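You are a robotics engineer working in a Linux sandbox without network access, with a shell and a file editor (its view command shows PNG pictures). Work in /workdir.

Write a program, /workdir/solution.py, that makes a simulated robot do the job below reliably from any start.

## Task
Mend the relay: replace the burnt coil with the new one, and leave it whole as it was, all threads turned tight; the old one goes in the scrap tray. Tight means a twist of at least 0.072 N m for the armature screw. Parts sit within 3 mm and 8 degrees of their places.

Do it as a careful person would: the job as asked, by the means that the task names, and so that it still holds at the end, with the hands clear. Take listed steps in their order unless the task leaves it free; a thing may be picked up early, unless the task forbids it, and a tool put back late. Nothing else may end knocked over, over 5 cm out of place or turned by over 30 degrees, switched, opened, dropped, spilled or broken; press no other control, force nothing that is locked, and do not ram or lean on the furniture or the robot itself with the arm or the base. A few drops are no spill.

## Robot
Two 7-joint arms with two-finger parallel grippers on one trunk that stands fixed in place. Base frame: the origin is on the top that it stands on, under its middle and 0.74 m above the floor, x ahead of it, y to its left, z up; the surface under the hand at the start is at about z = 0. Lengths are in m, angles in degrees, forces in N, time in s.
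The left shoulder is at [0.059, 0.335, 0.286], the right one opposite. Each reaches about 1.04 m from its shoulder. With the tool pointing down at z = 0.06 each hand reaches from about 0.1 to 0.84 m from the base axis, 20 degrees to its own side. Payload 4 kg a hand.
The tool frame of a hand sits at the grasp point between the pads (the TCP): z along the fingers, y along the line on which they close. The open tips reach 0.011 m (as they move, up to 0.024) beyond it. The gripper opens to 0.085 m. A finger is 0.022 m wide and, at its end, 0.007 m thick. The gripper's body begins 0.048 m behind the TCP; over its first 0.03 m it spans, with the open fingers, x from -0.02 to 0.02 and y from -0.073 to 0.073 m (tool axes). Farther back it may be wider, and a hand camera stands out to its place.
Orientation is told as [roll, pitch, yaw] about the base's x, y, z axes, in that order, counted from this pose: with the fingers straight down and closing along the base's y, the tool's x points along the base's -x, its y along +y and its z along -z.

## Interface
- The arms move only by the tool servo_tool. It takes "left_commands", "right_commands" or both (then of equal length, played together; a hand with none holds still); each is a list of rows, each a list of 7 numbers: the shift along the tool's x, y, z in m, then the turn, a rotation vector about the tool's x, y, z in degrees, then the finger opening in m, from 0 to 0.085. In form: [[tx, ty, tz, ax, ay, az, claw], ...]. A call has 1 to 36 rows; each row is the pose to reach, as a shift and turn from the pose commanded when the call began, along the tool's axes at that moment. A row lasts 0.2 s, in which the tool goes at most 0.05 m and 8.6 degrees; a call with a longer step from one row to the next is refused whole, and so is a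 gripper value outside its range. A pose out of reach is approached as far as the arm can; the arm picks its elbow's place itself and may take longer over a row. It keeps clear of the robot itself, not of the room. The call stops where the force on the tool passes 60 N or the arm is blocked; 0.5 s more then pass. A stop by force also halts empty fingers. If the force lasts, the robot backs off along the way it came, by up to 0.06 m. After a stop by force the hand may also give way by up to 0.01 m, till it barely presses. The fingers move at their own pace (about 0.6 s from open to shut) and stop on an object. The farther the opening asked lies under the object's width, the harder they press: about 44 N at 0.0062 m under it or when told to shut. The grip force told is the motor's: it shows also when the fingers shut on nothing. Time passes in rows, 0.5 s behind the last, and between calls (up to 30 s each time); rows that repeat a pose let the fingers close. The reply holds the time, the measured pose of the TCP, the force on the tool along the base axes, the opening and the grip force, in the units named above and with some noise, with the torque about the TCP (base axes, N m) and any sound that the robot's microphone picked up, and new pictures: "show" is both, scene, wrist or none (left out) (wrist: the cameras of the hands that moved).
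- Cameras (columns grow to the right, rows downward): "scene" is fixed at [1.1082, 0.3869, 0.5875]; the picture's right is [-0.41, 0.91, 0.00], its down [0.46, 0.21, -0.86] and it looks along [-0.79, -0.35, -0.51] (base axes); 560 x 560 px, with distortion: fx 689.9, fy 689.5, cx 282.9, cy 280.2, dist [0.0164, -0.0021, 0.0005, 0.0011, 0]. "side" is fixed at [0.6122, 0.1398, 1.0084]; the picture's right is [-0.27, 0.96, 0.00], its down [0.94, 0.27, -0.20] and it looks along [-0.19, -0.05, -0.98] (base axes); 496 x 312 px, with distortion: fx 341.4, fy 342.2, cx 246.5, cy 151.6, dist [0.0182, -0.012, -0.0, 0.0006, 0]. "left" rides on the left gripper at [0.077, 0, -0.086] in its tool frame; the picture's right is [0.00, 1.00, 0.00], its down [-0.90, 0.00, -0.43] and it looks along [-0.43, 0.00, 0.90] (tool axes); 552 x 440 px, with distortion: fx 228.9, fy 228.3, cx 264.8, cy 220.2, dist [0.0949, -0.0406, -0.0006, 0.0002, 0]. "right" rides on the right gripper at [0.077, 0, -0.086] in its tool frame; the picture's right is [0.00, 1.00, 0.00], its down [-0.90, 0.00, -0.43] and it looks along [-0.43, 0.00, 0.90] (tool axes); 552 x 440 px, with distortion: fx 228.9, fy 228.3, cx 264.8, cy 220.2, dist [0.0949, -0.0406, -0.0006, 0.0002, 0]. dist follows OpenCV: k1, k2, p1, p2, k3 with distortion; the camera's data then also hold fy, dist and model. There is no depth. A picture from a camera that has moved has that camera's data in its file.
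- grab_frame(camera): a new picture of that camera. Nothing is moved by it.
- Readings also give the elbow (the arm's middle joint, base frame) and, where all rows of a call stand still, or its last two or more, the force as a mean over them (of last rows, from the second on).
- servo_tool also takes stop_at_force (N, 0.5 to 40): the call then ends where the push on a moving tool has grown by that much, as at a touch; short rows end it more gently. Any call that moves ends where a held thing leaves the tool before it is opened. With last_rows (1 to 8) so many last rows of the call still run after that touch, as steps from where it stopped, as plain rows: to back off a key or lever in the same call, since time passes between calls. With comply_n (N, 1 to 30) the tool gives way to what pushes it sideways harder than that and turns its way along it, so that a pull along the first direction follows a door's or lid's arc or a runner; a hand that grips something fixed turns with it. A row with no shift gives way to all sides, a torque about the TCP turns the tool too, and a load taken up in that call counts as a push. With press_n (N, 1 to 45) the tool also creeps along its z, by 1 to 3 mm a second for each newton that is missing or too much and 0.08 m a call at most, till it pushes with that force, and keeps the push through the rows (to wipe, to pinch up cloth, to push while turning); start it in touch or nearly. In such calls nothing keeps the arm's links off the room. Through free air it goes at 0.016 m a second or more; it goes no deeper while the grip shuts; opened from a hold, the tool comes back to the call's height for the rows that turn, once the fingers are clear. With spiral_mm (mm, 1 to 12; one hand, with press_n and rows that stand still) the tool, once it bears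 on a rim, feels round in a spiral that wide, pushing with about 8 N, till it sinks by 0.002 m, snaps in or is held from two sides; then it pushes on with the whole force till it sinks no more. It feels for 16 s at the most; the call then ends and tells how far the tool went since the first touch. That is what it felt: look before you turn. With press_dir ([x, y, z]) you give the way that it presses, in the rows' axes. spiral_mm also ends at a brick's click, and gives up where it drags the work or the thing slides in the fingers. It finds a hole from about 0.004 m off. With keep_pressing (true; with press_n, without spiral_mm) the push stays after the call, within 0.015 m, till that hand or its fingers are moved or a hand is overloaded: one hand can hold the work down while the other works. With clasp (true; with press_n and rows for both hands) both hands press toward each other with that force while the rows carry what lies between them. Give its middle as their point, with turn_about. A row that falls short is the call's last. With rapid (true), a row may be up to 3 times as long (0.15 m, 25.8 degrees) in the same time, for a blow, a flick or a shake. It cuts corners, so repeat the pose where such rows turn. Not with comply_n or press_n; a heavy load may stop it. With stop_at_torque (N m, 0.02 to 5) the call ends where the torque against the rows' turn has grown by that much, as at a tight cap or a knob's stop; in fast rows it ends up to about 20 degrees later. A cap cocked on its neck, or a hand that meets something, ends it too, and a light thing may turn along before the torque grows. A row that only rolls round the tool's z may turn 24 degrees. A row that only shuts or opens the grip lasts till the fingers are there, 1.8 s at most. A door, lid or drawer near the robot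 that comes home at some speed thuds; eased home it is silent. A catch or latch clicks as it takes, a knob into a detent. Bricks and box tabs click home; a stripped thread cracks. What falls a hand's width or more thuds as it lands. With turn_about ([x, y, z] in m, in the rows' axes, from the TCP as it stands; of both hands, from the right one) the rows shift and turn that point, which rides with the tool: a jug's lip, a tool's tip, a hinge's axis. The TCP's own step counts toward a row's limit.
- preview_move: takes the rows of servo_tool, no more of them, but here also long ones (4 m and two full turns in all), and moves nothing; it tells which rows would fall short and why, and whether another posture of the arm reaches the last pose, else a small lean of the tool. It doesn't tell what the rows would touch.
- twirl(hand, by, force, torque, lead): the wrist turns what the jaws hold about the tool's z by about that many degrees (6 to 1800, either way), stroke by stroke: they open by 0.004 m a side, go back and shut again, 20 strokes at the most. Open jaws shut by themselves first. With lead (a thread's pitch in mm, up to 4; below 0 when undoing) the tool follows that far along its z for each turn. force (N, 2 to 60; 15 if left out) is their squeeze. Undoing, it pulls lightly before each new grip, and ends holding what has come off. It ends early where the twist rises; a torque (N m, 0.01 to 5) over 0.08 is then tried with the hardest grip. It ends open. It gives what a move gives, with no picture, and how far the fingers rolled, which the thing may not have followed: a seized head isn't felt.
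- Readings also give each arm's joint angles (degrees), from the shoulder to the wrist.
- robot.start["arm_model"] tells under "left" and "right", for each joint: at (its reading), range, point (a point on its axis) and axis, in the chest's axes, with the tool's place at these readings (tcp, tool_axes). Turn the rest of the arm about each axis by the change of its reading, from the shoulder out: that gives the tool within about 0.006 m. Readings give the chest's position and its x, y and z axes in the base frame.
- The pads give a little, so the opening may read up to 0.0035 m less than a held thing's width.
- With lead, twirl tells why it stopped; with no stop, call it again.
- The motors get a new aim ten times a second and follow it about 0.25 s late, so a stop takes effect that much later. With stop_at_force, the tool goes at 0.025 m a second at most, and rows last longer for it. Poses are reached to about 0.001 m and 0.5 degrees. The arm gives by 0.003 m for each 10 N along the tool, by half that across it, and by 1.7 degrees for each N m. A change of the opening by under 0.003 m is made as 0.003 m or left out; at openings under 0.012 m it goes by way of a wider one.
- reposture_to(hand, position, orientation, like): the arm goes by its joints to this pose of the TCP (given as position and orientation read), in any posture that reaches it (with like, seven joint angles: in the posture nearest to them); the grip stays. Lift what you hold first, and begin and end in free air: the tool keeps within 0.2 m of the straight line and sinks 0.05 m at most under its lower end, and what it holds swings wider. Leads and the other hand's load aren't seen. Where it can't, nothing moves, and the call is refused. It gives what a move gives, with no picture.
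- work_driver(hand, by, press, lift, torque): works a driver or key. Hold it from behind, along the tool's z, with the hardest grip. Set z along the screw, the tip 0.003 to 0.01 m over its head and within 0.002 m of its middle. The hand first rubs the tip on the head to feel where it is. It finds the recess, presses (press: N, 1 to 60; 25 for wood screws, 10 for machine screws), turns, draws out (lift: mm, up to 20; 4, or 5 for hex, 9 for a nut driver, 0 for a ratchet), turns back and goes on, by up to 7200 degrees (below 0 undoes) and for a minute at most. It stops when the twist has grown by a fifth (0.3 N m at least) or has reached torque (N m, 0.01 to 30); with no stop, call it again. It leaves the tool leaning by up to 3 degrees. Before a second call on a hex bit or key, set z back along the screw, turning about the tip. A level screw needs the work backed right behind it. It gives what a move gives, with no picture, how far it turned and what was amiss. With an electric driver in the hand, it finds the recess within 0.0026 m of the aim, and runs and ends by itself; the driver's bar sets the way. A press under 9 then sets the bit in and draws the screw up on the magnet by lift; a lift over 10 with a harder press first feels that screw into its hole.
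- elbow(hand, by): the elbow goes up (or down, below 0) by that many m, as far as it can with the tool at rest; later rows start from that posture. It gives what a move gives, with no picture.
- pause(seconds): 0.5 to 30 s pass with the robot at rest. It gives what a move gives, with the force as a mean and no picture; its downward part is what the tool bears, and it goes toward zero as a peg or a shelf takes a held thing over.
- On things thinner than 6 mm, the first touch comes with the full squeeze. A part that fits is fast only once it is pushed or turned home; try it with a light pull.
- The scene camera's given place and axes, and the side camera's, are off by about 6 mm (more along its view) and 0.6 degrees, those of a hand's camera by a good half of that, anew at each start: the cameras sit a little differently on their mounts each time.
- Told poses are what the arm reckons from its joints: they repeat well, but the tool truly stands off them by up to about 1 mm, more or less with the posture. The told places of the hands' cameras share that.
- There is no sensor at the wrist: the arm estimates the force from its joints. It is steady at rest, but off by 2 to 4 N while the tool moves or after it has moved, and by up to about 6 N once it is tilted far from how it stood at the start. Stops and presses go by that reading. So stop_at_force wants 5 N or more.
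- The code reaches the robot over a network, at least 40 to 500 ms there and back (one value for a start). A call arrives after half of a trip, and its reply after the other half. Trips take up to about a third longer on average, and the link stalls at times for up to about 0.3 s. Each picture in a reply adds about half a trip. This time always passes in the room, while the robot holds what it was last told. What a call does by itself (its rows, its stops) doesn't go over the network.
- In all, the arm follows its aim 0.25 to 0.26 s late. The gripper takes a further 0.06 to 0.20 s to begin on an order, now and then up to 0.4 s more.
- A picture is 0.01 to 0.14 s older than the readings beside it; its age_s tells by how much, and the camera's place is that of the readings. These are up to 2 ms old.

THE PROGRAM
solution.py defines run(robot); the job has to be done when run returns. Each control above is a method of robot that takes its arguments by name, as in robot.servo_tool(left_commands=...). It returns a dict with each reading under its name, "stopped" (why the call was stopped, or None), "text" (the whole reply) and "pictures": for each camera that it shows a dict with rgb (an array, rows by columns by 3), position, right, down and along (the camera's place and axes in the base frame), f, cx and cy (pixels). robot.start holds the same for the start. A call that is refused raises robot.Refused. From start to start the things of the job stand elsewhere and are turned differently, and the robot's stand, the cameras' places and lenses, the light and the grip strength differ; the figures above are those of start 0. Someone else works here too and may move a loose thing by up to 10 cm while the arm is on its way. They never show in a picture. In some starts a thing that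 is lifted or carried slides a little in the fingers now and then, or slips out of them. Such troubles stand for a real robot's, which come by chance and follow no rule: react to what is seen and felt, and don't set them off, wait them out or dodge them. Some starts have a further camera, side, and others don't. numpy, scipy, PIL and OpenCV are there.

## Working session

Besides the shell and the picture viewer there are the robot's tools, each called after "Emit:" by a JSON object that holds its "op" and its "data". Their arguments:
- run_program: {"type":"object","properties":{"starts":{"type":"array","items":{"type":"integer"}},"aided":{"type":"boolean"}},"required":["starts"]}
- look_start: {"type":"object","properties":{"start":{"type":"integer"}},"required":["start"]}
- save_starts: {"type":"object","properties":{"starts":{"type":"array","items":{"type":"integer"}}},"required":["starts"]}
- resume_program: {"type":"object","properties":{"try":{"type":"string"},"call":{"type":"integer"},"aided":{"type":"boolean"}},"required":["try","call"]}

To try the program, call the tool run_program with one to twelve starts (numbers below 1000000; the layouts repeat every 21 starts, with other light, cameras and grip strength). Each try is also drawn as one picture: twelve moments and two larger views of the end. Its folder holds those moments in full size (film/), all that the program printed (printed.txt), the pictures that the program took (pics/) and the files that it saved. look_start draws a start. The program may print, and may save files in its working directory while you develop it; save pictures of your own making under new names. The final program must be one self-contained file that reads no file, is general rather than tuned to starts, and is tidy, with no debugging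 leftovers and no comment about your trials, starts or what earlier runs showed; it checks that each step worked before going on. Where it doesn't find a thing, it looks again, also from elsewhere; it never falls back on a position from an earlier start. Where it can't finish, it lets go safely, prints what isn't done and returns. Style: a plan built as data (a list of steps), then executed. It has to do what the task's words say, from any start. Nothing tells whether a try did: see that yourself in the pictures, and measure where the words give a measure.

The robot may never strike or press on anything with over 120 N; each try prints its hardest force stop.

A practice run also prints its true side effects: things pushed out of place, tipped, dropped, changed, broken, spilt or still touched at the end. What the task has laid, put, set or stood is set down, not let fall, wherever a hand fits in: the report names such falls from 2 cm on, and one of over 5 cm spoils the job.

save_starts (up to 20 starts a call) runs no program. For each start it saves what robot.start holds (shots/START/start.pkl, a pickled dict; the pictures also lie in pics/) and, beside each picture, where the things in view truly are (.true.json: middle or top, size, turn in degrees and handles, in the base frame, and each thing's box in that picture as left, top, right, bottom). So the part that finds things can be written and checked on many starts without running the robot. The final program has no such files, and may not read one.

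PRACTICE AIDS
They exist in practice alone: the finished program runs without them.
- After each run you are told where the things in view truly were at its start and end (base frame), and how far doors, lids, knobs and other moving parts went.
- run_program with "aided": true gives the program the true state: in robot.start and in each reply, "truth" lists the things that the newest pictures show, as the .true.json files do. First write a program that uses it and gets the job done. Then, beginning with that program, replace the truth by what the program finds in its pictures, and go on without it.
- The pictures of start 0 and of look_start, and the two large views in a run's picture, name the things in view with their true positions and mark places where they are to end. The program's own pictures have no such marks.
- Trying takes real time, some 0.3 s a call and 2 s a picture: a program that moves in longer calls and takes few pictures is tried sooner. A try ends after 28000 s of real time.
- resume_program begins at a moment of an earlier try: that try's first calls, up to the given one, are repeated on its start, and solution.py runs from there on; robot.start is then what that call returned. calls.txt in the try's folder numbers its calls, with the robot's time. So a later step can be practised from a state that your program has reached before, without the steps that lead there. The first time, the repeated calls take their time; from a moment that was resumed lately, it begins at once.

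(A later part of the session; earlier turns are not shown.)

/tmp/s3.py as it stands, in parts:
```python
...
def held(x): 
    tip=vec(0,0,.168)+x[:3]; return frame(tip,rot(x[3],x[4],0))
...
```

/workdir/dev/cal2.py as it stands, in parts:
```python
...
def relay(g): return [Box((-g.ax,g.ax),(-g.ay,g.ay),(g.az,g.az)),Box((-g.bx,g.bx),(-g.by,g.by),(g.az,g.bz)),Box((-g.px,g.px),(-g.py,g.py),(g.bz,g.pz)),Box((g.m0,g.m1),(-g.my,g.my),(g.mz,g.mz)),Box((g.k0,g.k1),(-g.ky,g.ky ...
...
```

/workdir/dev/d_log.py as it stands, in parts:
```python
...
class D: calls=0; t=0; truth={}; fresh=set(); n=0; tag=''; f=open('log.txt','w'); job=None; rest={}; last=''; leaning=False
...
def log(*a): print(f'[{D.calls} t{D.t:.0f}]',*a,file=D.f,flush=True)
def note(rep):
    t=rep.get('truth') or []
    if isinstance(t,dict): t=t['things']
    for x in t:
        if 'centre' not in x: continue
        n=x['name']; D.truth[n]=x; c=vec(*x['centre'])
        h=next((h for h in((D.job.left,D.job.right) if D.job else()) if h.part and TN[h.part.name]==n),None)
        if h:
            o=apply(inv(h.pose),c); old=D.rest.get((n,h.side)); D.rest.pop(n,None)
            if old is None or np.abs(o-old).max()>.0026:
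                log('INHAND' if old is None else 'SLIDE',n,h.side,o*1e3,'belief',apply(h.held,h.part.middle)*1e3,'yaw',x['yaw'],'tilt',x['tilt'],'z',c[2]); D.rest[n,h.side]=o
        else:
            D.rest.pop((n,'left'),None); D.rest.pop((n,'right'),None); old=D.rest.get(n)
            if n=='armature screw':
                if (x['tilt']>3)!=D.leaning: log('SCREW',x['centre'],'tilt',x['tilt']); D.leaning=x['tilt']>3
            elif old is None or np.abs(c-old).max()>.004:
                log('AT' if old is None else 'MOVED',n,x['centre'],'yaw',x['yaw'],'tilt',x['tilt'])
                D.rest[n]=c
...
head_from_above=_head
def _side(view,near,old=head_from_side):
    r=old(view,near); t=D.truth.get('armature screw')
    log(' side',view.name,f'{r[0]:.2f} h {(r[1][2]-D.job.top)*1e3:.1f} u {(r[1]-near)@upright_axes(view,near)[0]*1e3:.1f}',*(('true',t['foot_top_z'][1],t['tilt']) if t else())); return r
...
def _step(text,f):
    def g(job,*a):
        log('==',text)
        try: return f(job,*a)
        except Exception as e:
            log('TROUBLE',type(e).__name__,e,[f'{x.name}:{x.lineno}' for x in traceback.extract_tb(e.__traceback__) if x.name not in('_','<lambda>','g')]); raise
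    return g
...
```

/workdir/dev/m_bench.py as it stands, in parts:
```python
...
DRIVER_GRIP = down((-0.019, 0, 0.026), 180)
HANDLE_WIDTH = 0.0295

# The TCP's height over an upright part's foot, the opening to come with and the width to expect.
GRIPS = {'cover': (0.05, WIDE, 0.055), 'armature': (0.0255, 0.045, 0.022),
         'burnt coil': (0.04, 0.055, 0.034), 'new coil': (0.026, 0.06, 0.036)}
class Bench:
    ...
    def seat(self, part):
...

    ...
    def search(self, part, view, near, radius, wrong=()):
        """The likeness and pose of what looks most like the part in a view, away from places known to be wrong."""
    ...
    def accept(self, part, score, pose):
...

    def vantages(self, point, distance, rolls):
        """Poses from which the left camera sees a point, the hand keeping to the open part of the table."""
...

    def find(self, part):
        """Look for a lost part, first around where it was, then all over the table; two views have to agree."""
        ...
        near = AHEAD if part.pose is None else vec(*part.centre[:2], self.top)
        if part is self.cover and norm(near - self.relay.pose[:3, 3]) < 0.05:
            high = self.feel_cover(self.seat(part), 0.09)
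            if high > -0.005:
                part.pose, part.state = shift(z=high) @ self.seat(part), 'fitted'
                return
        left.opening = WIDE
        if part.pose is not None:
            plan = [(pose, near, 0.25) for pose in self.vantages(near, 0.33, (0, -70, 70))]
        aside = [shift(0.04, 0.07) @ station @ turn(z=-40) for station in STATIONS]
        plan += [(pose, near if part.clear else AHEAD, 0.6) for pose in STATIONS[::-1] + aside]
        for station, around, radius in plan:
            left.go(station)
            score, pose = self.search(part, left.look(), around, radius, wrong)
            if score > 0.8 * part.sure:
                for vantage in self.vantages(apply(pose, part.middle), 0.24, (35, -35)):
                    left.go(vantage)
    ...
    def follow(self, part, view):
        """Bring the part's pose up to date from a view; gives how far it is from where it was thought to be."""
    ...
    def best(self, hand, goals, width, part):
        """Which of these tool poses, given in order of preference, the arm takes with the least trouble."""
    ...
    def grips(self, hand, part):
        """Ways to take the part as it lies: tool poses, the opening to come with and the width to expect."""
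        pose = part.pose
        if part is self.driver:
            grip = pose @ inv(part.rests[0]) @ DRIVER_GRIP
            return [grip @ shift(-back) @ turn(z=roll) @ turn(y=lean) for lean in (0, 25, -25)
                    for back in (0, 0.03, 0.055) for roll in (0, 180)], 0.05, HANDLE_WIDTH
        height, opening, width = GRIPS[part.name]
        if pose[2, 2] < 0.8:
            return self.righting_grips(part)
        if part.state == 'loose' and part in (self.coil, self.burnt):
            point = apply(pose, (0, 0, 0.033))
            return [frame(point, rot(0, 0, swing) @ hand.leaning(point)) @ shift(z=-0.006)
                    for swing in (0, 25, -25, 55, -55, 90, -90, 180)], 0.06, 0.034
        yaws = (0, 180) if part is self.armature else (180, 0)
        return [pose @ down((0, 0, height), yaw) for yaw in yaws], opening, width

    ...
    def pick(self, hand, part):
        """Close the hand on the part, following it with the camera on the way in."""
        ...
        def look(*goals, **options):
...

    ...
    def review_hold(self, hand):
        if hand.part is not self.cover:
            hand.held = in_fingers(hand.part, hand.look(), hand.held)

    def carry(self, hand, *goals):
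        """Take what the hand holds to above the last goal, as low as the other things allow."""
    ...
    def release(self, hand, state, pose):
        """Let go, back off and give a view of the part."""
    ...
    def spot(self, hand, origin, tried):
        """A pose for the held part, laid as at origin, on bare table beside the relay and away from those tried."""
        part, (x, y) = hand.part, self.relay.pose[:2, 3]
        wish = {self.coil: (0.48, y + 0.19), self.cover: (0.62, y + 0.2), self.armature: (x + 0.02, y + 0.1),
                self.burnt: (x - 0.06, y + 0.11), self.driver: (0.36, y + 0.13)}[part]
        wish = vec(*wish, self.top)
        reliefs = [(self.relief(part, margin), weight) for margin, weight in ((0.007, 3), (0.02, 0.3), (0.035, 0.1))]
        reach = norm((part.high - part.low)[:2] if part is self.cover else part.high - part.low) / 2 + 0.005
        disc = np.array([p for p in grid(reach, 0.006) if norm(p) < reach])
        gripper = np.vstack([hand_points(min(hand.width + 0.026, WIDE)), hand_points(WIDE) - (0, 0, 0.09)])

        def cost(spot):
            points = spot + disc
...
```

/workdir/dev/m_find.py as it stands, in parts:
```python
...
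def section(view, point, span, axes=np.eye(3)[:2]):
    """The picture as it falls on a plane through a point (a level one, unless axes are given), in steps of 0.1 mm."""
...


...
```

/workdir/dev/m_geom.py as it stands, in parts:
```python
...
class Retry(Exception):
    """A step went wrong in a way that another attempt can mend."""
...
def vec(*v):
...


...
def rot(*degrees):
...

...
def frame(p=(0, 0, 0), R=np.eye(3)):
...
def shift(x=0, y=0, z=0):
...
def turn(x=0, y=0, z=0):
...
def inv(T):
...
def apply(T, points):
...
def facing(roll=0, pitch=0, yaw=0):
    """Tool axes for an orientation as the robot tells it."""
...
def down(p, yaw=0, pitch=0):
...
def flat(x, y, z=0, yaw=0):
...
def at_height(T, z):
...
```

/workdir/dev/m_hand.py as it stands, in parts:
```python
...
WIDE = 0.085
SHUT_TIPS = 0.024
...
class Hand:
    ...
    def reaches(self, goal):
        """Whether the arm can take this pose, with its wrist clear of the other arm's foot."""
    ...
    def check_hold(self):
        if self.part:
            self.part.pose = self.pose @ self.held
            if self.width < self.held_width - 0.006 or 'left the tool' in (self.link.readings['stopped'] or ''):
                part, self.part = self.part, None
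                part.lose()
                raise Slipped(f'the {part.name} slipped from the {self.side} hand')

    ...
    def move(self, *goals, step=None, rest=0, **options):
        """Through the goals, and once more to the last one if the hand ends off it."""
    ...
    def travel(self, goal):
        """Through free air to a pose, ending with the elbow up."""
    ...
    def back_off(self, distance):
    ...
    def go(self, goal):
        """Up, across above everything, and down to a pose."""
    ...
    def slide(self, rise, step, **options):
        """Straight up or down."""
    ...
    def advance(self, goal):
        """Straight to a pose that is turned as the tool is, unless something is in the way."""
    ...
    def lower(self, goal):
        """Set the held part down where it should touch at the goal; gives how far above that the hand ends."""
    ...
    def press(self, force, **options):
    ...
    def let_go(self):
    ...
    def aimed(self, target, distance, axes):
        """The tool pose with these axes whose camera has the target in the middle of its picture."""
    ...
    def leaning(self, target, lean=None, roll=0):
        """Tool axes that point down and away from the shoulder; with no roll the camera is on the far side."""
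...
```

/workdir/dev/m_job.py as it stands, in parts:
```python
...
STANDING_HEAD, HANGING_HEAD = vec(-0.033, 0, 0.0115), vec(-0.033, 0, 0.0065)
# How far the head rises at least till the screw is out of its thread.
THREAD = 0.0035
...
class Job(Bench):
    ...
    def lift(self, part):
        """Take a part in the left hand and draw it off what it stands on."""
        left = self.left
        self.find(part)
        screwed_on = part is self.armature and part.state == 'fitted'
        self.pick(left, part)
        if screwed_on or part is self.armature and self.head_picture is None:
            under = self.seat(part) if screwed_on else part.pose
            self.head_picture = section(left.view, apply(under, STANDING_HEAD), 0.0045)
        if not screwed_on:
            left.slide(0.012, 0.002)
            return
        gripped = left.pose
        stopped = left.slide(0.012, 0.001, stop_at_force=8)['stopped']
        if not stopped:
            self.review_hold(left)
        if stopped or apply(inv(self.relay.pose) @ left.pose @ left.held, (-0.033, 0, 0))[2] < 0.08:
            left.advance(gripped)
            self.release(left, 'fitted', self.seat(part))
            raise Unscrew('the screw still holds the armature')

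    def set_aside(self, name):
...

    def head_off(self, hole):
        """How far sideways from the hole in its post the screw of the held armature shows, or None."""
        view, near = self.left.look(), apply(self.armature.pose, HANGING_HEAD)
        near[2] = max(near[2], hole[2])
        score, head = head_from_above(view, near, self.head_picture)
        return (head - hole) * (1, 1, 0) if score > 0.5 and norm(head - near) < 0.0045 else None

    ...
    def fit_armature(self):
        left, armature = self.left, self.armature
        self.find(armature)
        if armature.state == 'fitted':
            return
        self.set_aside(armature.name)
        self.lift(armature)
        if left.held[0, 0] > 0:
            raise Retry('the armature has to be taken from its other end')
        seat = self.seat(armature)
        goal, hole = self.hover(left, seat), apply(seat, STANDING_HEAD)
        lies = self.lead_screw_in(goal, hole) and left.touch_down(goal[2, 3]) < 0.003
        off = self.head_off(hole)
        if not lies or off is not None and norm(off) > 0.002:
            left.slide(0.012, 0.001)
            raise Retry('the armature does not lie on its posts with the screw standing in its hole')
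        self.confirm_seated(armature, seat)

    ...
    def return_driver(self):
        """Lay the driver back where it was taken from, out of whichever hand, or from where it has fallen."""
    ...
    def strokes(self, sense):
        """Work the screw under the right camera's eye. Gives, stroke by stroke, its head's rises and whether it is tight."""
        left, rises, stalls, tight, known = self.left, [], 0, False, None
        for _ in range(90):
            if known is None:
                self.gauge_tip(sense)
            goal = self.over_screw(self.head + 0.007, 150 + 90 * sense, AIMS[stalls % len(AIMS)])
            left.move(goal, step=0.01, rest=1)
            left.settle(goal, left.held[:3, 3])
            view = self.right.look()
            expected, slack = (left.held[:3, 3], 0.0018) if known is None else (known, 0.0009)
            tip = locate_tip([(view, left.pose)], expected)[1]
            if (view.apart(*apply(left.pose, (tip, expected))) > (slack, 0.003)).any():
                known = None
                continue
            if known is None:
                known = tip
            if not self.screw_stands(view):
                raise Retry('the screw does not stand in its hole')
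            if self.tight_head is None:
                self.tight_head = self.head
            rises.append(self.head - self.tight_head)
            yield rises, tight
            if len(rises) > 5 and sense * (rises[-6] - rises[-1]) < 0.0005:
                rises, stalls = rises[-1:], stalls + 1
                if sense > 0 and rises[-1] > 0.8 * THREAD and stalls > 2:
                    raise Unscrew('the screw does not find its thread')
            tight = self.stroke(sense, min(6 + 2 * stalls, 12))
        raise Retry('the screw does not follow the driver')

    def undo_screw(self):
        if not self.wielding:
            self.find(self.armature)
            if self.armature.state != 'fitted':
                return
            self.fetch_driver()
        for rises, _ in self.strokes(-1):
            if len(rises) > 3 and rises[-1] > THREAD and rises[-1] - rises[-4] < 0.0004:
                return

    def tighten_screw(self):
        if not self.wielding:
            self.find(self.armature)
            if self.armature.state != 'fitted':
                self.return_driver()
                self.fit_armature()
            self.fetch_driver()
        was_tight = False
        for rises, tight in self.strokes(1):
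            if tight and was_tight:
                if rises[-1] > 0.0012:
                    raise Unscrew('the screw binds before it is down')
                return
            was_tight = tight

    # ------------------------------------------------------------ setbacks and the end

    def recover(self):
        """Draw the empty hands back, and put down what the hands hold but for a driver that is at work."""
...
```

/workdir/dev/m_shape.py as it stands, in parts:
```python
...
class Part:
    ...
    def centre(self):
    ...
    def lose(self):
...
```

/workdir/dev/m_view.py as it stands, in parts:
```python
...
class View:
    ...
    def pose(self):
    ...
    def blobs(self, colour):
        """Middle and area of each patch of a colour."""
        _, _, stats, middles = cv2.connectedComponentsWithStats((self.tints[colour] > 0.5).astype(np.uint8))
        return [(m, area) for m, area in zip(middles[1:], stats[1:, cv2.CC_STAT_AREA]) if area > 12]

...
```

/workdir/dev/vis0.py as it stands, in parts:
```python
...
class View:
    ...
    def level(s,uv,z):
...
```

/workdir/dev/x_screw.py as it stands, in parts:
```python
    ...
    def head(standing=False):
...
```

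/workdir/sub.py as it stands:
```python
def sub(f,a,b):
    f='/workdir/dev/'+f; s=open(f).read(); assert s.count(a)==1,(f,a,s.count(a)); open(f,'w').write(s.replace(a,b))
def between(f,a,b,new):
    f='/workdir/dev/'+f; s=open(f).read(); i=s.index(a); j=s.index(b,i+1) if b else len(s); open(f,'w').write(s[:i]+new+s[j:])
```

```bash
cd /workdir && cat > /tmp/e6.py <<'EOF'
from sub import *
sub('m_view.py', "if area > 12]", "if area > 8]")
sub('m_hand.py', "if self.width < self.held_width - 0.006 or 'left the tool' in (self.link.readings['stopped'] or ''):",
 "narrower = self.width < max(self.held_width - 0.006, self.held_width / 2)\n            if narrower or 'left the tool' in (self.link.readings['stopped'] or ''):")
sub('m_bench.py', "HANDLE_WIDTH = 0.0295\n", "SCREW_GRIP = down((0.0165, 0, SHUT_TIPS + 0.001), 180)\nHANDLE_WIDTH = 0.0295\n")
sub('m_bench.py', "        height, opening, width = GRIPS[part.name]\n        if pose[2, 2] < 0.8:\n",
"        if part is self.screw:\n            return [pose @ inv(part.rests[0]) @ SCREW_GRIP], 0.018, 0.007\n        if pose[2, 2] < 0.8:\n")
sub('m_bench.py', "        yaws = (0, 180) if part is self.armature else (180, 0)\n", "        height, opening, width = GRIPS[part.name]\n        yaws = (0, 180) if part is self.armature else (180, 0)\n")
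sub('m_bench.py', "self.vantages(near, 0.33, (0, -70, 70))", "self.vantages(near, 0.25 if part.tiny else 0.33, (0, -70, 70))")
sub('m_bench.py', "        if hand.part is not self.cover:\n", "        if hand.part not in (self.cover, self.screw):\n")
sub('m_bench.py', "self.burnt: (x - 0.06, y + 0.11), self.driver: (0.36, y + 0.13)}[part]", "self.driver: (0.36, y + 0.13)}.get(part, (x - 0.06, y + 0.11))")
sub('m_job.py', "# How far the head rises", "PLATE_HOLE = vec(-0.033, 0, 0.003)\n# How far the head rises")
sub('m_job.py', '''        if screwed_on or part is self.armature and self.head_picture is None:
            under = self.seat(part) if screwed_on else part.pose
            self.head_picture = section(left.view, apply(under, STANDING_HEAD), 0.0045)
        if not screwed_on:
            left.slide(0.012, 0.002)
            return
''', '''        if not screwed_on:
            left.slide(0.012, 0.002)
            return
        if self.head_picture is None:
            self.head_picture = section(left.view, apply(self.seat(part), STANDING_HEAD), 0.0045)
''')
sub('m_job.py', '''        view, near = self.left.look(), apply(self.armature.pose, HANGING_HEAD)
''', '''        if self.head_picture is None:
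            return None
        view, near = self.left.look(), apply(self.armature.pose, HANGING_HEAD)
''')
sub('m_job.py', "    def head_off(self, hole):\n", '''    def lay_screw(self):
        """Find the fallen screw from close by, and tip it over if it stands on its head."""
        left, screw = self.left, self.screw
        if screw.pose is None:
            screw.pose = self.armature.pose
        for _ in range(5):
            self.find(screw)
            left.opening = WIDE
            left.go(left.aimed(screw.centre, 0.16, left.leaning(screw.centre)))
            if self.accept(screw, *self.search(screw, left.look(), screw.centre, 0.1)):
                if screw.pose[2, 2] > -0.9:
                    return
                over = vec(*screw.centre[:2], self.top + SHUT_TIPS + 0.008)
                starts = [down(over, yaw) @ shift(y=side) for yaw in (180, 90) for side in (0.02, -0.02)]
                start = starts[self.best(left, starts, 0, screw)]
                left.opening = 0
                left.move(shift(z=0.03) @ start, rest=4)
                if left.advance(start):
                    left.advance(frame(over, start[:3, :3]))
                left.slide(0.04, 0.01)
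            screw.lose()
        raise Retry('the screw does not lie on its side')

    def replace_screw(self):
        """Stand the fallen screw in the hole of the parked armature, with the hand nearly level."""
        left, screw, armature = self.left, self.screw, self.armature
        self.lay_screw()
        self.lift(screw)
        tools = [flat(*PLATE_HOLE[:2], 0, yaw) @ turn(y=6) @ inv(left.held) for yaw in (-45, -90, 0, 45, 90)]
        tool = tools[self.best(left, [armature.pose @ tool for tool in tools], left.width, armature)]
        for _ in range(3):
            self.carry(left, armature.pose @ tool)
            if self.follow(armature, left.look()) < 0.004:
                break
        goal = armature.pose @ tool
        if left.lower(goal) > 0.0015:
            left.press(8, spiral_mm=4, press_dir=(-left.pose[2, :3]).tolist())
        if (left.pose - goal)[2, 3] > 0.0015:
            raise Retry('the screw does not go into the armature')
        left.let_go()
        screw.lose()
        left.back_off(0.08)

    def head_off(self, hole):
''')
sub('m_job.py', '''        self.lift(armature)
        if left.held[0, 0] > 0:
''', '''        self.pick(left, armature)
        if hole_from_above(left.view, apply(armature.pose, PLATE_HOLE))[0] > 0.76:
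            self.release(left, 'parked', armature.pose)
            self.replace_screw()
            raise Retry('the screw had fallen out of the armature')
        left.slide(0.012, 0.002)
        if left.held[0, 0] > 0:
''')
sub('m_job.py', '''        """Work the screw under the right camera's eye. Gives, stroke by stroke, its head's rises and whether it is tight."""
        left, rises, stalls, tight, known = self.left, [], 0, False, None
''', '''        """Work the screw under the right camera's eye, for as long as it stands in its hole.

        Gives, stroke by stroke, the rises of its head and whether it is tight.
        """
        left, rises, stalls, misses, tight, known = self.left, [], 0, 0, False, None
''')
sub('m_job.py', '''                raise Retry('the screw does not stand in its hole')
            if self.tight_head''', '''                known, misses = None, misses + 1
                if misses > 2:
                    return
                continue
            if self.tight_head''')
sub('m_job.py', '''rises[-1] - rises[-4] < 0.0004:
                return
''', '''rises[-1] - rises[-4] < 0.0004:
                self.head_picture = None
                return
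''')
sub('m_job.py', "            was_tight = tight\n", '''            was_tight = tight
        self.return_driver()
        self.set_aside(self.armature.name)
        raise Retry('the screw does not stand in its hole')
''')
sub('d_log.py', "def _side(", '''def _hole(view,near,old=hole_from_above):
    r=old(view,near); log(' hole',view.name,f'{r[0]:.2f}',(r[1]-near)[:2]*1e3); return r
hole_from_above=_hole
def _side(''')
sub('d_log.py', "if (x['tilt']>3)!=D.leaning: log('SCREW',x['centre'],'tilt',x['tilt']); D.leaning=x['tilt']>3", "if abs(x['tilt']-D.leaning)>12: log('SCREW',x['centre'],'tilt',x['tilt']); D.leaning=x['tilt']")
EOF
./py /tmp/e6.py; cat > dev/x_arm.py <<'EOF'

# ---- development only: let the armature fall in some way, then mend that
def _drop_arm(job):
    if D.tag: return
    L,c=job.left,job.armature; job.lift(c)
    rng=np.random.default_rng(int(abs(job.relay.pose[0,3])*1e6)%9973); kind=rng.integers(3)
    x,y=job.relay.pose[:2,3]
    p=(x+rng.uniform(-.02,.04),y+rng.uniform(.1,.13),0.075)
    job.carry(L,down(p,180))
    while True:
        G=frame((p[0],p[1],(.1,.1,.13)[kind]),rot(0,0,rng.uniform(-30,10))@rot(0,-rng.uniform(55,65),0)@facing(0,0,(90,180,-90)[kind]))
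        if L.reaches(G) and L.reaches(at_height(G,.17)): break
    L.move(at_height(L.pose,.17)); L.travel(at_height(G,.17)); L.move(G)
    D.tag='dropped'; log('DROP',kind); L.let_go(); c.lose(); L.back_off(.1)
PLAN=PLAN[:5]+[('drop',_step('drop',_drop_arm)),PLAN[6],PLAN[9],PLAN[-1]]
MOST_SETBACKS=6
EOF
./mk d_log.py x_arm.py
```

```text
2182 solution.py
smoke ok
```

```bash
cd /workdir && ls && ls dev && wc -l dev/m_*.py solution.py && cat dev/x_arm.py
```

```text
__pycache__
crop.py
dev
lg
m.png
m1.png
mk
mkx
montage.py
pics
py
runs
shots
solution.py
st
start0
sub.py
t1.py
t10.py
t2.py
t3.py
t4.py
t5.py
t6.py
t7.py
t8.py
t9.py
a_job.py
a_log.py
base.py
cal.py
cal2.py
chk.py
d_log.py
d_resume.py
data.py
kin.py
lab.py
lab2.py
m_bench.py
m_find.py
m_geom.py
m_hand.py
m_job.py
m_parts.py
m_shape.py
m_view.py
mk.sh
old_hand.py
p1.py
parts.py
parts2.py
smoke.py
tip.py
v.py
vis0.py
x_arm.py
x_cover.py
x_data.py
x_in.py
x_screw.py
x_tq.py
   431 dev/m_bench.py
   183 dev/m_find.py
   142 dev/m_geom.py
   234 dev/m_hand.py
   589 dev/m_job.py
    57 dev/m_parts.py
   175 dev/m_shape.py
   225 dev/m_view.py
  2182 solution.py
  4218 total

# ---- development only: let the armature fall in some way, then mend that
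def _drop_arm(job):
    if D.tag: return
    L,c=job.left,job.armature; job.lift(c)
    rng=np.random.default_rng(int(abs(job.relay.pose[0,3])*1e6)%9973); kind=rng.integers(3)
    x,y=job.relay.pose[:2,3]
    p=(x+rng.uniform(-.02,.04),y+rng.uniform(.1,.13),0.075)
    job.carry(L,down(p,180))
    while True:
        G=frame((p[0],p[1],(.1,.1,.13)[kind]),rot(0,0,rng.uniform(-30,10))@rot(0,-rng.uniform(55,65),0)@facing(0,0,(90,180,-90)[kind]))
        if L.reaches(G) and L.reaches(at_height(G,.17)): break
    L.move(at_height(L.pose,.17)); L.travel(at_height(G,.17)); L.move(G)
    D.tag='dropped'; log('DROP',kind); L.let_go(); c.lose(); L.back_off(.1)
PLAN=PLAN[:5]+[('drop',_step('drop',_drop_arm)),PLAN[6],PLAN[9],PLAN[-1]]
MOST_SETBACKS=6
```

```bash
cd /workdir && cat dev/m_job.py
```

```text
# ---------------------------------------------------------------- the job

SCREW_X = -0.025
# The top of the undone screw's head in the armature's frame: standing on its post, and hanging free.
STANDING_HEAD, HANGING_HEAD = vec(-0.033, 0, 0.0115), vec(-0.033, 0, 0.0065)
PLATE_HOLE = vec(-0.033, 0, 0.003)
# How far the head rises at least till the screw is out of its thread.
THREAD = 0.0035
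TIP = vec(0, 0, 0.168)
AIMS = 0.001 * np.array([(0, 0), (1, 0), (-1, 0), (0, 1), (0, -1), (0, 0), (2, 0), (-2, 0), (0, 2), (0, -2)])


class Job(Bench):
    """The steps of the repair. Each one can be begun again after a setback."""

    def __init__(self, robot):
        super().__init__(robot)
        self.driver_place = self.tab_trust = self.head_picture = self.tight_head = None
        self.driver_out = self.snapped = False
        self.head = 0.089

    def survey(self):
        left = self.left
        self.make_room(left)
        self.overviews = []
        for station in STATIONS:
            left.go(station)
            self.overviews.append(left.look())
        self.spot_out(self.relay, self.overviews)
        views = self.overviews + self.measure(left)[::4]
        for part in (self.cover, self.armature, self.burnt):
            part.pose, part.state = self.seat(part), 'fitted'
        for part in (self.tray, self.driver, self.coil):
            self.spot_out(part, views)

    def spot_out(self, part, views):
        part.lose()
        if not self.accept(part, *best_of(self.search(part, view, AHEAD, 0.6) for view in views)):
            self.find(part)

    def measure_relay(self):
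        self.measure(self.left)
        self.measure(self.right)

    # ------------------------------------------------------------ the parts

    def lift(self, part):
        """Take a part in the left hand and draw it off what it stands on."""
        left = self.left
        self.find(part)
        screwed_on = part is self.armature and part.state == 'fitted'
        self.pick(left, part)
        if not screwed_on:
            left.slide(0.012, 0.002)
            return
        if self.head_picture is None:
            self.head_picture = section(left.view, apply(self.seat(part), STANDING_HEAD), 0.0045)
        gripped = left.pose
        stopped = left.slide(0.012, 0.001, stop_at_force=8)['stopped']
        if not stopped:
            self.review_hold(left)
        if stopped or apply(inv(self.relay.pose) @ left.pose @ left.held, (-0.033, 0, 0))[2] < 0.08:
            left.advance(gripped)
            self.release(left, 'fitted', self.seat(part))
            raise Unscrew('the screw still holds the armature')

    def set_aside(self, name):
        part = self.parts[name]
        for _ in range(4):
            if part.state == 'parked':
                return
            self.lift(part)
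            self.set_down(self.left)
        raise Retry(f'the {name} does not stand')

    def ready_coil(self):
        """Stand the new coil on the table, and turn its frame so that its tabs are on the y sides."""
        left, coil = self.left, self.coil
        if coil.state == 'parked' and self.tab_trust is not None:
            return
        self.tab_trust = None
        self.set_aside(coil.name)
        contrast, first = {}, 225 + wrap(heading(coil.pose) - 225, 90)
        for yaw in (first, first + 90):
            goals = [left.aimed(apply(coil.pose, (0, 0, 0.015)), 0.17, facing(0, -pitch, yaw + back))
                     for pitch in (40, 25) for back in (0, 180)]
            goal = goals[self.best(left, goals, WIDE, None)]
            goal[2, 3] += max(self.relief(None, 0.01).sunk(apply(goal, hand_points(WIDE))) + 0.01, 0)
            left.go(goal)
            view = left.look()
            if self.follow(coil, view) > 0.01 or coil.state != 'parked':
                raise Retry('the new coil has been moved')
            side = 90 * round(heading(inv(coil.pose) @ goal) / 90)
            contrast[side % 180] = tab_contrast(view, coil.pose @ turn(z=side)) + 0.03
        left.back_off(0.04)
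        self.tab_trust = min(abs(math.log(contrast[90] / contrast[0])), 2)
        if contrast[0] > contrast[90]:
            coil.pose = coil.pose @ turn(z=90)

    def in_tray(self, part):
        point = apply(inv(self.tray.pose), part.centre)
        return (abs(point) < (0.055, 0.04, 0.04)).all()

    def scrap_coil(self):
        left, burnt, tray = self.left, self.burnt, self.tray
        self.find(tray)
        self.find(burnt)
        if self.in_tray(burnt):
            return
        if burnt.state != 'fitted':
            self.set_aside(burnt.name)
        self.lift(burnt)

        def place():
            square = flat(*tray.pose[:3, 3], wrap(heading(tray.pose), 180)) @ shift(0.015, 0, 0.004)
            return self.facing_left_arm(square)

        via = [down((self.relay.pose[0, 3] - 0.09, self.relay.pose[1, 3], 0.1), 180)]
        for _ in range(3):
            self.carry(left, *via, shift(z=0.04) @ place() @ inv(left.held))
            via = []
            if self.follow(tray, left.look()) < 0.008:
                break
        if abs(self.bring(left, place())) > 0.009:
            tray.lose()
            raise Retry('the burnt coil did not reach the floor of the tray')
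        self.follow(burnt, self.release(left, 'parked', place()))
        if not self.in_tray(burnt):
            raise Retry('the burnt coil is not in the tray')

    def facing_left_arm(self, place):
        """The place of a held part that is the same both ways round, the way that has the camera on the far side."""
        return place if (place @ inv(self.left.held))[0, 0] > 0 else place @ turn(z=180)

    def too_high(self, place):
        return (self.left.pose @ self.left.held - place)[2, 3]

    def seen_too_high(self, place):
        """How far above its place the held part shows, whether or not it has slid in the fingers."""
        part, view = self.left.part, self.left.look()
        starts = ranked(part, view, [shift(z=rise) @ place for rise in (0, 0.003, 0.006)], 0.003)
        _, pose = best_of(refine(part, view, start, (0.002, 0.002, 0.003, 0, 0, 0)) for _, start in starts)
        return (pose - place)[2, 3]

    def confirm_seated(self, part, place):
        self.follow(part, self.release(self.left, 'fitted', place))
        miss = inv(place) @ part.pose
        if part.state != 'fitted' or norm(miss[:2, 3]) > 0.0027 or abs(heading(miss)) > 6:
            part.state = 'loose'
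            raise Retry(f'the {part.name} does not sit in its place')

    def fit_coil(self):
        left, coil = self.left, self.coil
        self.find(coil)
        if coil.state == 'fitted':
            return
        self.ready_coil()
        self.lift(coil)
        seat = self.facing_left_arm(self.seat(coil))
        if self.bring(left, seat) > 0.003:
            left.press(8, spiral_mm=4)
        left.press(12)
        if self.too_high(seat) > 0.0025 and self.seen_too_high(seat) > 0.004:
            self.tab_trust -= 1.5
            if self.tab_trust < 0:
                self.tab_trust, left.held = 1, left.held @ turn(z=90)
            raise Retry('the new coil does not go into its socket')
        self.confirm_seated(coil, seat)

    def lay_screw(self):
        """Find the fallen screw from close by, and tip it over if it stands on its head."""
        left, screw = self.left, self.screw
        if screw.pose is None:
            screw.pose = self.armature.pose
        for _ in range(5):
            self.find(screw)
            left.opening = WIDE
            left.go(left.aimed(screw.centre, 0.16, left.leaning(screw.centre)))
            if self.accept(screw, *self.search(screw, left.look(), screw.centre, 0.1)):
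                if screw.pose[2, 2] > -0.9:
                    return
                over = vec(*screw.centre[:2], self.top + SHUT_TIPS + 0.008)
                starts = [down(over, yaw) @ shift(y=side) for yaw in (180, 90) for side in (0.02, -0.02)]
                start = starts[self.best(left, starts, 0, screw)]
                left.opening = 0
                left.move(shift(z=0.03) @ start, rest=4)
                if left.advance(start):
                    left.advance(frame(over, start[:3, :3]))
                left.slide(0.04, 0.01)
            screw.lose()
        raise Retry('the screw does not lie on its side')

    def replace_screw(self):
        """Stand the fallen screw in the hole of the parked armature, with the hand nearly level."""
        left, screw, armature = self.left, self.screw, self.armature
        self.lay_screw()
        self.lift(screw)
        tools = [flat(*PLATE_HOLE[:2], 0, yaw) @ turn(y=6) @ inv(left.held) for yaw in (-45, -90, 0, 45, 90)]
        tool = tools[self.best(left, [armature.pose @ tool for tool in tools], left.width, armature)]
        for _ in range(3):
            self.carry(left, armature.pose @ tool)
            if self.follow(armature, left.look()) < 0.004:
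                break
        goal = armature.pose @ tool
        if left.lower(goal) > 0.0015:
            left.press(8, spiral_mm=4, press_dir=(-left.pose[2, :3]).tolist())
        if (left.pose - goal)[2, 3] > 0.0015:
            raise Retry('the screw does not go into the armature')
        left.let_go()
        screw.lose()
        left.back_off(0.08)

    def head_off(self, hole):
        """How far sideways from the hole in its post the screw of the held armature shows, or None."""
        if self.head_picture is None:
            return None
        view, near = self.left.look(), apply(self.armature.pose, HANGING_HEAD)
        near[2] = max(near[2], hole[2])
        score, head = head_from_above(view, near, self.head_picture)
        return (head - hole) * (1, 1, 0) if score > 0.5 and norm(head - near) < 0.0045 else None

    def lead_screw_in(self, goal, hole):
        """Bring the screw, which hangs loose in the held armature, into the hole in its post; tells whether it went."""
        left = self.left

        def aim_at(point):
            for _ in range(8):
                off = self.head_off(hole)
                if off is None:
                    off = (apply(self.armature.pose, HANGING_HEAD) - hole) * (1, 1, 0)
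                error = vec(*point, goal[2, 3] + 0.009 - left.pose[2, 3]) - off
                if norm(error[:2]) < 0.0003 and abs(error[2]) < 0.001:
                    break
                left.hop(0.8 * error)

        def sinks_to(height):
            left.slide(goal[2, 3] + height - left.pose[2, 3], 0.0005)
            off = self.head_off(hole)
            return off is None or norm(off) < 0.0015

        left.move(shift(z=0.02) @ goal, shift(z=0.009) @ goal, step=0.003, rest=1)
        for aim in AIMS[:5]:
            aim_at(0.8 * aim)
            if all(sinks_to(height) for height in (0.006, 0.0045)):
                left.settle(at_height(goal, left.pose[2, 3]))
                return True
            left.slide(goal[2, 3] + 0.009 - left.pose[2, 3], 0.001)
        return False

    def fit_armature(self):
        left, armature = self.left, self.armature
        self.find(armature)
        if armature.state == 'fitted':
            return
        self.set_aside(armature.name)
        self.pick(left, armature)
        if hole_from_above(left.view, apply(armature.pose, PLATE_HOLE))[0] > 0.76:
            self.release(left, 'parked', armature.pose)
            self.replace_screw()
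            raise Retry('the screw had fallen out of the armature')
        left.slide(0.012, 0.002)
        if left.held[0, 0] > 0:
            raise Retry('the armature has to be taken from its other end')
        seat = self.seat(armature)
        goal, hole = self.hover(left, seat), apply(seat, STANDING_HEAD)
        lies = self.lead_screw_in(goal, hole) and left.touch_down(goal[2, 3]) < 0.003
        off = self.head_off(hole)
        if not lies or off is not None and norm(off) > 0.002:
            left.slide(0.012, 0.001)
            raise Retry('the armature does not lie on its posts with the screw standing in its hole')
        self.confirm_seated(armature, seat)

    def snap(self, forces):
        self.snapped = any('heard: snap' in self.left.press(force)['text'] for force in forces)

    def fit_cover(self):
        left, cover = self.left, self.cover
        if self.snapped:
            return
        self.lift(cover)
        if left.held[2, 2] > -0.95:
            raise Retry('the cover has to be stood up first')
        seat = self.facing_left_arm(self.seat(cover))
        if self.bring(left, seat) > 0.004:
            left.press(8, spiral_mm=5)
        if self.too_high(seat) > 0.008:
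            raise Retry('the cover does not go over the relay')
        self.snap((15, 23, 30))
        if not self.snapped and self.too_high(seat) > 0.004:
            raise Retry('the cover does not go onto the base')
        self.release(left, 'fitted', seat)
        if not self.snapped:
            self.push_cover_home()

    def push_cover_home(self):
        """Press on the cover's top with the shut fingers."""
        left = self.left
        touch = self.seat(self.cover) @ down((0, 0, self.cover.high[2] + SHUT_TIPS), 180)
        left.opening = 0
        left.move(shift(z=0.03) @ touch, rest=4)
        left.advance(shift(z=-0.003) @ touch)
        self.snap((20, 35, 45))
        high = (left.pose - touch)[2, 3]
        left.slide(0.04, 0.01)
        if not self.snapped and high > 0.001:
            raise Retry('the cover does not snap on')

    # ------------------------------------------------------------ the driver

    @property
    def wielding(self):
        """Whether the left hand holds the driver from behind."""
        return self.left.part is self.driver and self.left.held[2, 2] > 0.75

    @property
    def meeting(self):
        """The right hand's pose while the hands pass the driver."""
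        return frame((0.35, self.relay.pose[1, 3] + 0.15, 0.15), rot(0, 0, 8) @ rot(45, 0, 0) @ facing(0, 0, 90))

    def hand_over(self, giver, taker, goal, held):
        taker.move(goal @ shift(z=-0.06), rest=1)
        arrived = taker.advance(goal)
        if arrived:
            taker.settle(goal)
        giver.check_hold()
        if not (arrived and taker.close(HANDLE_WIDTH)):
            raise Retry(f'the {taker.side} hand did not get hold of the driver')
        taker.take(self.driver, held)
        giver.let_go()

    def fetch_driver(self):
        """The right hand picks the driver up across its handle and passes it to the left one."""
        left, right, driver = self.left, self.right, self.driver
        self.find(driver)
        goals, opening, _ = self.grips(right, driver)
        propped = norm(lean_of(driver.pose @ inv(driver.rests[0]))) > 6 or driver.centre[2] > self.top + 0.022
        if self.driver_out and (propped or self.best(right, goals, opening, driver) > 0):
            self.return_driver()
        lying = driver.pose @ inv(driver.rests[0])
        driver.pose, driver.state = flat(*lying[:2, 3], self.top, heading(lying)) @ driver.rests[0], 'parked'
        self.pick(right, driver)
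        if self.driver_place is None:
            self.driver_place = right.pose @ right.held
        self.driver_out = True
        right.slide(0.01, 0.002)
        right.rise(0.15)
        right.travel(self.meeting)
        right.settle(self.meeting)
        self.review_hold(right)
        take = right.pose @ right.held @ inv(driver_in_hand(TIP))
        left.opening = 0.05
        left.travel(take @ shift(z=-0.1))
        self.hand_over(right, left, take, driver_in_hand(TIP))
        right.back_off(0.12)

    def over_screw(self, height, roll=150, aim=(0, 0)):
        """The left hand's pose that has the driver's tip at this height above the table."""
        return self.relay.pose @ down((SCREW_X + aim[0], aim[1], height), roll) @ frame(-self.left.held[:3, 3])

    def watch_screw(self):
        """Bring the right hand to where its camera sees the screw and the driver's tip from the side."""
        right = self.right
        watch = self.relay.pose @ flat(SCREW_X, 0, 0.15, 202) @ shift(0.07) @ turn(y=30) @ down((0, 0, 0), 180)
        if norm((right.pose - watch)[:3, 3]) > 0.02:
            right.opening = WIDE
            right.rise(0.15)
            right.travel(watch @ shift(z=-0.11))
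            right.move(watch)

    def screw_stands(self, view):
        """Whether the screw's head shows upright over its hole; if so its height is noted."""
        near = apply(self.relay.pose, (SCREW_X, 0, 0.086))
        score, head = head_from_side(view, near)
        stands = score > 0.7 and norm((head - near)[:2]) < 0.002
        if stands:
            self.head = head[2] - self.top
        return stands

    def gauge_tip(self, sense):
        """Hold the driver over the screw and measure with the right camera where its tip is in the left hand."""
        left = self.left
        self.watch_screw()
        if norm((left.pose - self.over_screw(0.13))[:2, 3]) > 0.05:
            left.move(shift(z=0.05) @ left.pose)
            left.travel(self.over_screw(0.135, 112))
        left.rise(self.over_screw(0.125)[2, 3])
        for height, rolls in ((0.125, (112,)), (0.112, (150 - 85 * sense, 150, 150 + 85 * sense))):
            sightings = []
            for roll in rolls:
                left.move(self.over_screw(height, roll), rest=2)
                sightings.append((self.right.look(), left.pose))
            score, tip = locate_tip(sightings, left.held[:3, 3])
            if score > 0.24:
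                left.held = driver_in_hand(tip)
        if score < 0.24 or norm(tip[:2]) > 0.01:
            self.return_driver()
            raise Retry('the driver does not sit straight in the fingers')

    def return_driver(self):
        """Lay the driver back where it was taken from, out of whichever hand, or from where it has fallen."""
        left, right, driver = self.left, self.right, self.driver
        if not self.driver_out:
            return
        if self.wielding:
            lying = inv(DRIVER_GRIP) @ driver.rests[0]
            offer = self.meeting @ lying @ inv(driver_in_hand(TIP))
            left.rise(self.over_screw(0.13)[2, 3])
            left.travel(shift(z=0.05) @ offer)
            slid = TIP - left.held[:3, 3]
            closer = min(slid[2], 0.008)
            left.move(offer @ shift(0.28 * slid[0], 0.28 * slid[1], closer), rest=1)
            right.opening = WIDE
            right.back_off(0.11)
            right.travel(self.meeting @ shift(z=-0.12))
            self.hand_over(left, right, self.meeting, shift(x=closer - slid[2]) @ lying)
            left.move(left.pose @ shift(z=-0.1), step=0.03)
        elif right.part is None:
            self.find(driver)
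            if not any(right.reaches(goal @ shift(z=-0.14)) for goal in self.grips(right, driver)[0]):
                self.lift(driver)
                self.set_down(left)
            self.pick(right, driver)
        self.make_room(right)
        if right.pose[2, 3] > 0.1:
            right.travel(at_height(self.driver_place @ inv(right.held), 0.15))
        self.bring(right, self.driver_place)
        self.follow(driver, self.release(right, 'parked', self.driver_place))
        if norm(driver.centre - apply(self.driver_place, driver.middle)) > 0.025:
            raise Retry('the driver does not lie in its place')
        self.driver_out = False

    def stroke(self, sense, force):
        """Press the tip into the screw and turn it half way round; tells whether it has come up tight."""
        left, tip = self.left, self.left.held[:3, 3]
        wrist, hover = left.read('joint angles')[6], left.pose[2, 3]

        def twist(degrees, rows, torque):
            steps = [STILL] * 6 + [turn(z=sense * degrees * (i + 1) / rows) for i in range(rows)]
            stop = {'stop_at_torque': torque} if sense > 0 else {}
            return 'torque' in (left.send(steps, press_n=force, turn_about=tip.tolist(), **stop)['stopped'] or '')

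        nearly_down = sense > 0 and self.head < self.tight_head + 0.0008
        tight = twist(90 if nearly_down else 179.9, 22, 0.3) and twist(24, 12, 0.25)
        left.slide(hover - left.pose[2, 3], 0.003)
        back = np.clip(left.arm.sense * (wrist - left.read('joint angles')[6]), -179.9, 179.9)
        left.send([turn(z=back * min(i + 1, 9) / 9) for i in range(10)])
        return tight

    def strokes(self, sense):
        """Work the screw under the right camera's eye, for as long as it stands in its hole.

        Gives, stroke by stroke, the rises of its head and whether it is tight.
        """
        left, rises, stalls, misses, tight, known = self.left, [], 0, 0, False, None
        for _ in range(90):
            if known is None:
                self.gauge_tip(sense)
            goal = self.over_screw(self.head + 0.007, 150 + 90 * sense, AIMS[stalls % len(AIMS)])
            left.move(goal, step=0.01, rest=1)
            left.settle(goal, left.held[:3, 3])
            view = self.right.look()
            expected, slack = (left.held[:3, 3], 0.0018) if known is None else (known, 0.0009)
            tip = locate_tip([(view, left.pose)], expected)[1]
            if (view.apart(*apply(left.pose, (tip, expected))) > (slack, 0.003)).any():
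                known = None
                continue
            if known is None:
                known = tip
            if not self.screw_stands(view):
                known, misses = None, misses + 1
                if misses > 2:
                    return
                continue
            if self.tight_head is None:
                self.tight_head = self.head
            rises.append(self.head - self.tight_head)
            yield rises, tight
            if len(rises) > 5 and sense * (rises[-6] - rises[-1]) < 0.0005:
                rises, stalls = rises[-1:], stalls + 1
                if sense > 0 and rises[-1] > 0.8 * THREAD and stalls > 2:
                    raise Unscrew('the screw does not find its thread')
            tight = self.stroke(sense, min(6 + 2 * stalls, 12))
        raise Retry('the screw does not follow the driver')

    def undo_screw(self):
        if not self.wielding:
            self.find(self.armature)
            if self.armature.state != 'fitted':
                return
            self.fetch_driver()
        for rises, _ in self.strokes(-1):
            if len(rises) > 3 and rises[-1] > THREAD and rises[-1] - rises[-4] < 0.0004:
                self.head_picture = None
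                return

    def tighten_screw(self):
        if not self.wielding:
            self.find(self.armature)
            if self.armature.state != 'fitted':
                self.return_driver()
                self.fit_armature()
            self.fetch_driver()
        was_tight = False
        for rises, tight in self.strokes(1):
            if tight and was_tight:
                if rises[-1] > 0.0012:
                    raise Unscrew('the screw binds before it is down')
                return
            was_tight = tight
        self.return_driver()
        self.set_aside(self.armature.name)
        raise Retry('the screw does not stand in its hole')

    # ------------------------------------------------------------ setbacks and the end

    def recover(self):
        """Draw the empty hands back, and put down what the hands hold but for a driver that is at work."""
        for hand in (self.right, self.left):
            if hand.part is None and hand.pose[2, 3] < 0.22:
                if hand.opening == 0:
                    hand.let_go()
                hand.back_off(0.12)
        if self.driver.state == 'lost' and self.armature.state == 'fitted' and self.head > 0.087:
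            self.armature.lose()
        if self.right.part:
            self.return_driver()
        if self.left.part and not self.wielding:
            self.set_down(self.left)

    def clear_hands(self):
        self.make_room(self.left)
        self.make_room(self.right)

    def give_up(self):
        def lay_down(hand):
            if hand.part:
                hand.advance(at_height(hand.pose, self.top + 0.025))
                hand.let_go()
            hand.rise(SAFE_HEIGHT)

        for action in (self.recover, self.return_driver, lambda: lay_down(self.left), lambda: lay_down(self.right)):
            try:
                action()
            except (Retry, Stuck, self.link.robot.Refused):
                continue


PLAN = [
    ('look the table over', Job.survey),
    ('take the cover off', Job.set_aside, 'cover'),
    ('measure the open relay', Job.measure_relay),
    ('undo the armature screw', Job.undo_screw),
    ('put the screwdriver back', Job.return_driver),
    ('stand the new coil ready', Job.ready_coil),
    ('take the armature off', Job.set_aside, 'armature'),
    ('put the burnt coil in the scrap tray', Job.scrap_coil),
    ('fit the new coil', Job.fit_coil),
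    ('put the armature on', Job.fit_armature),
    ('tighten the armature screw', Job.tighten_screw),
    ('put the screwdriver back again', Job.return_driver),
    ('snap the cover on', Job.fit_cover),
    ('take the hands clear', Job.clear_hands),
]
MOST_SETBACKS = 20


def run(robot):
    job, setbacks = Job(robot), [0] * len(PLAN)
    index, troubled = 0, False
    while index < len(PLAN):
        text, action, *arguments = PLAN[index]
        try:
            if troubled:
                job.recover()
            action(job, *arguments)
            index, troubled = index + 1, False
        except (Retry, Stuck, robot.Refused) as trouble:
            print(f'{text}: {trouble}')
            setbacks[index] += 1
            if isinstance(trouble, Stuck) or setbacks[index] > MOST_SETBACKS:
                job.give_up()
                print('Not done:', '; '.join(step[0] for step in PLAN[index:]))
                return
            if isinstance(trouble, Unscrew):
                index = [step[1] for step in PLAN].index(Job.undo_screw)
            troubled = True
    print('The relay is mended.')
```

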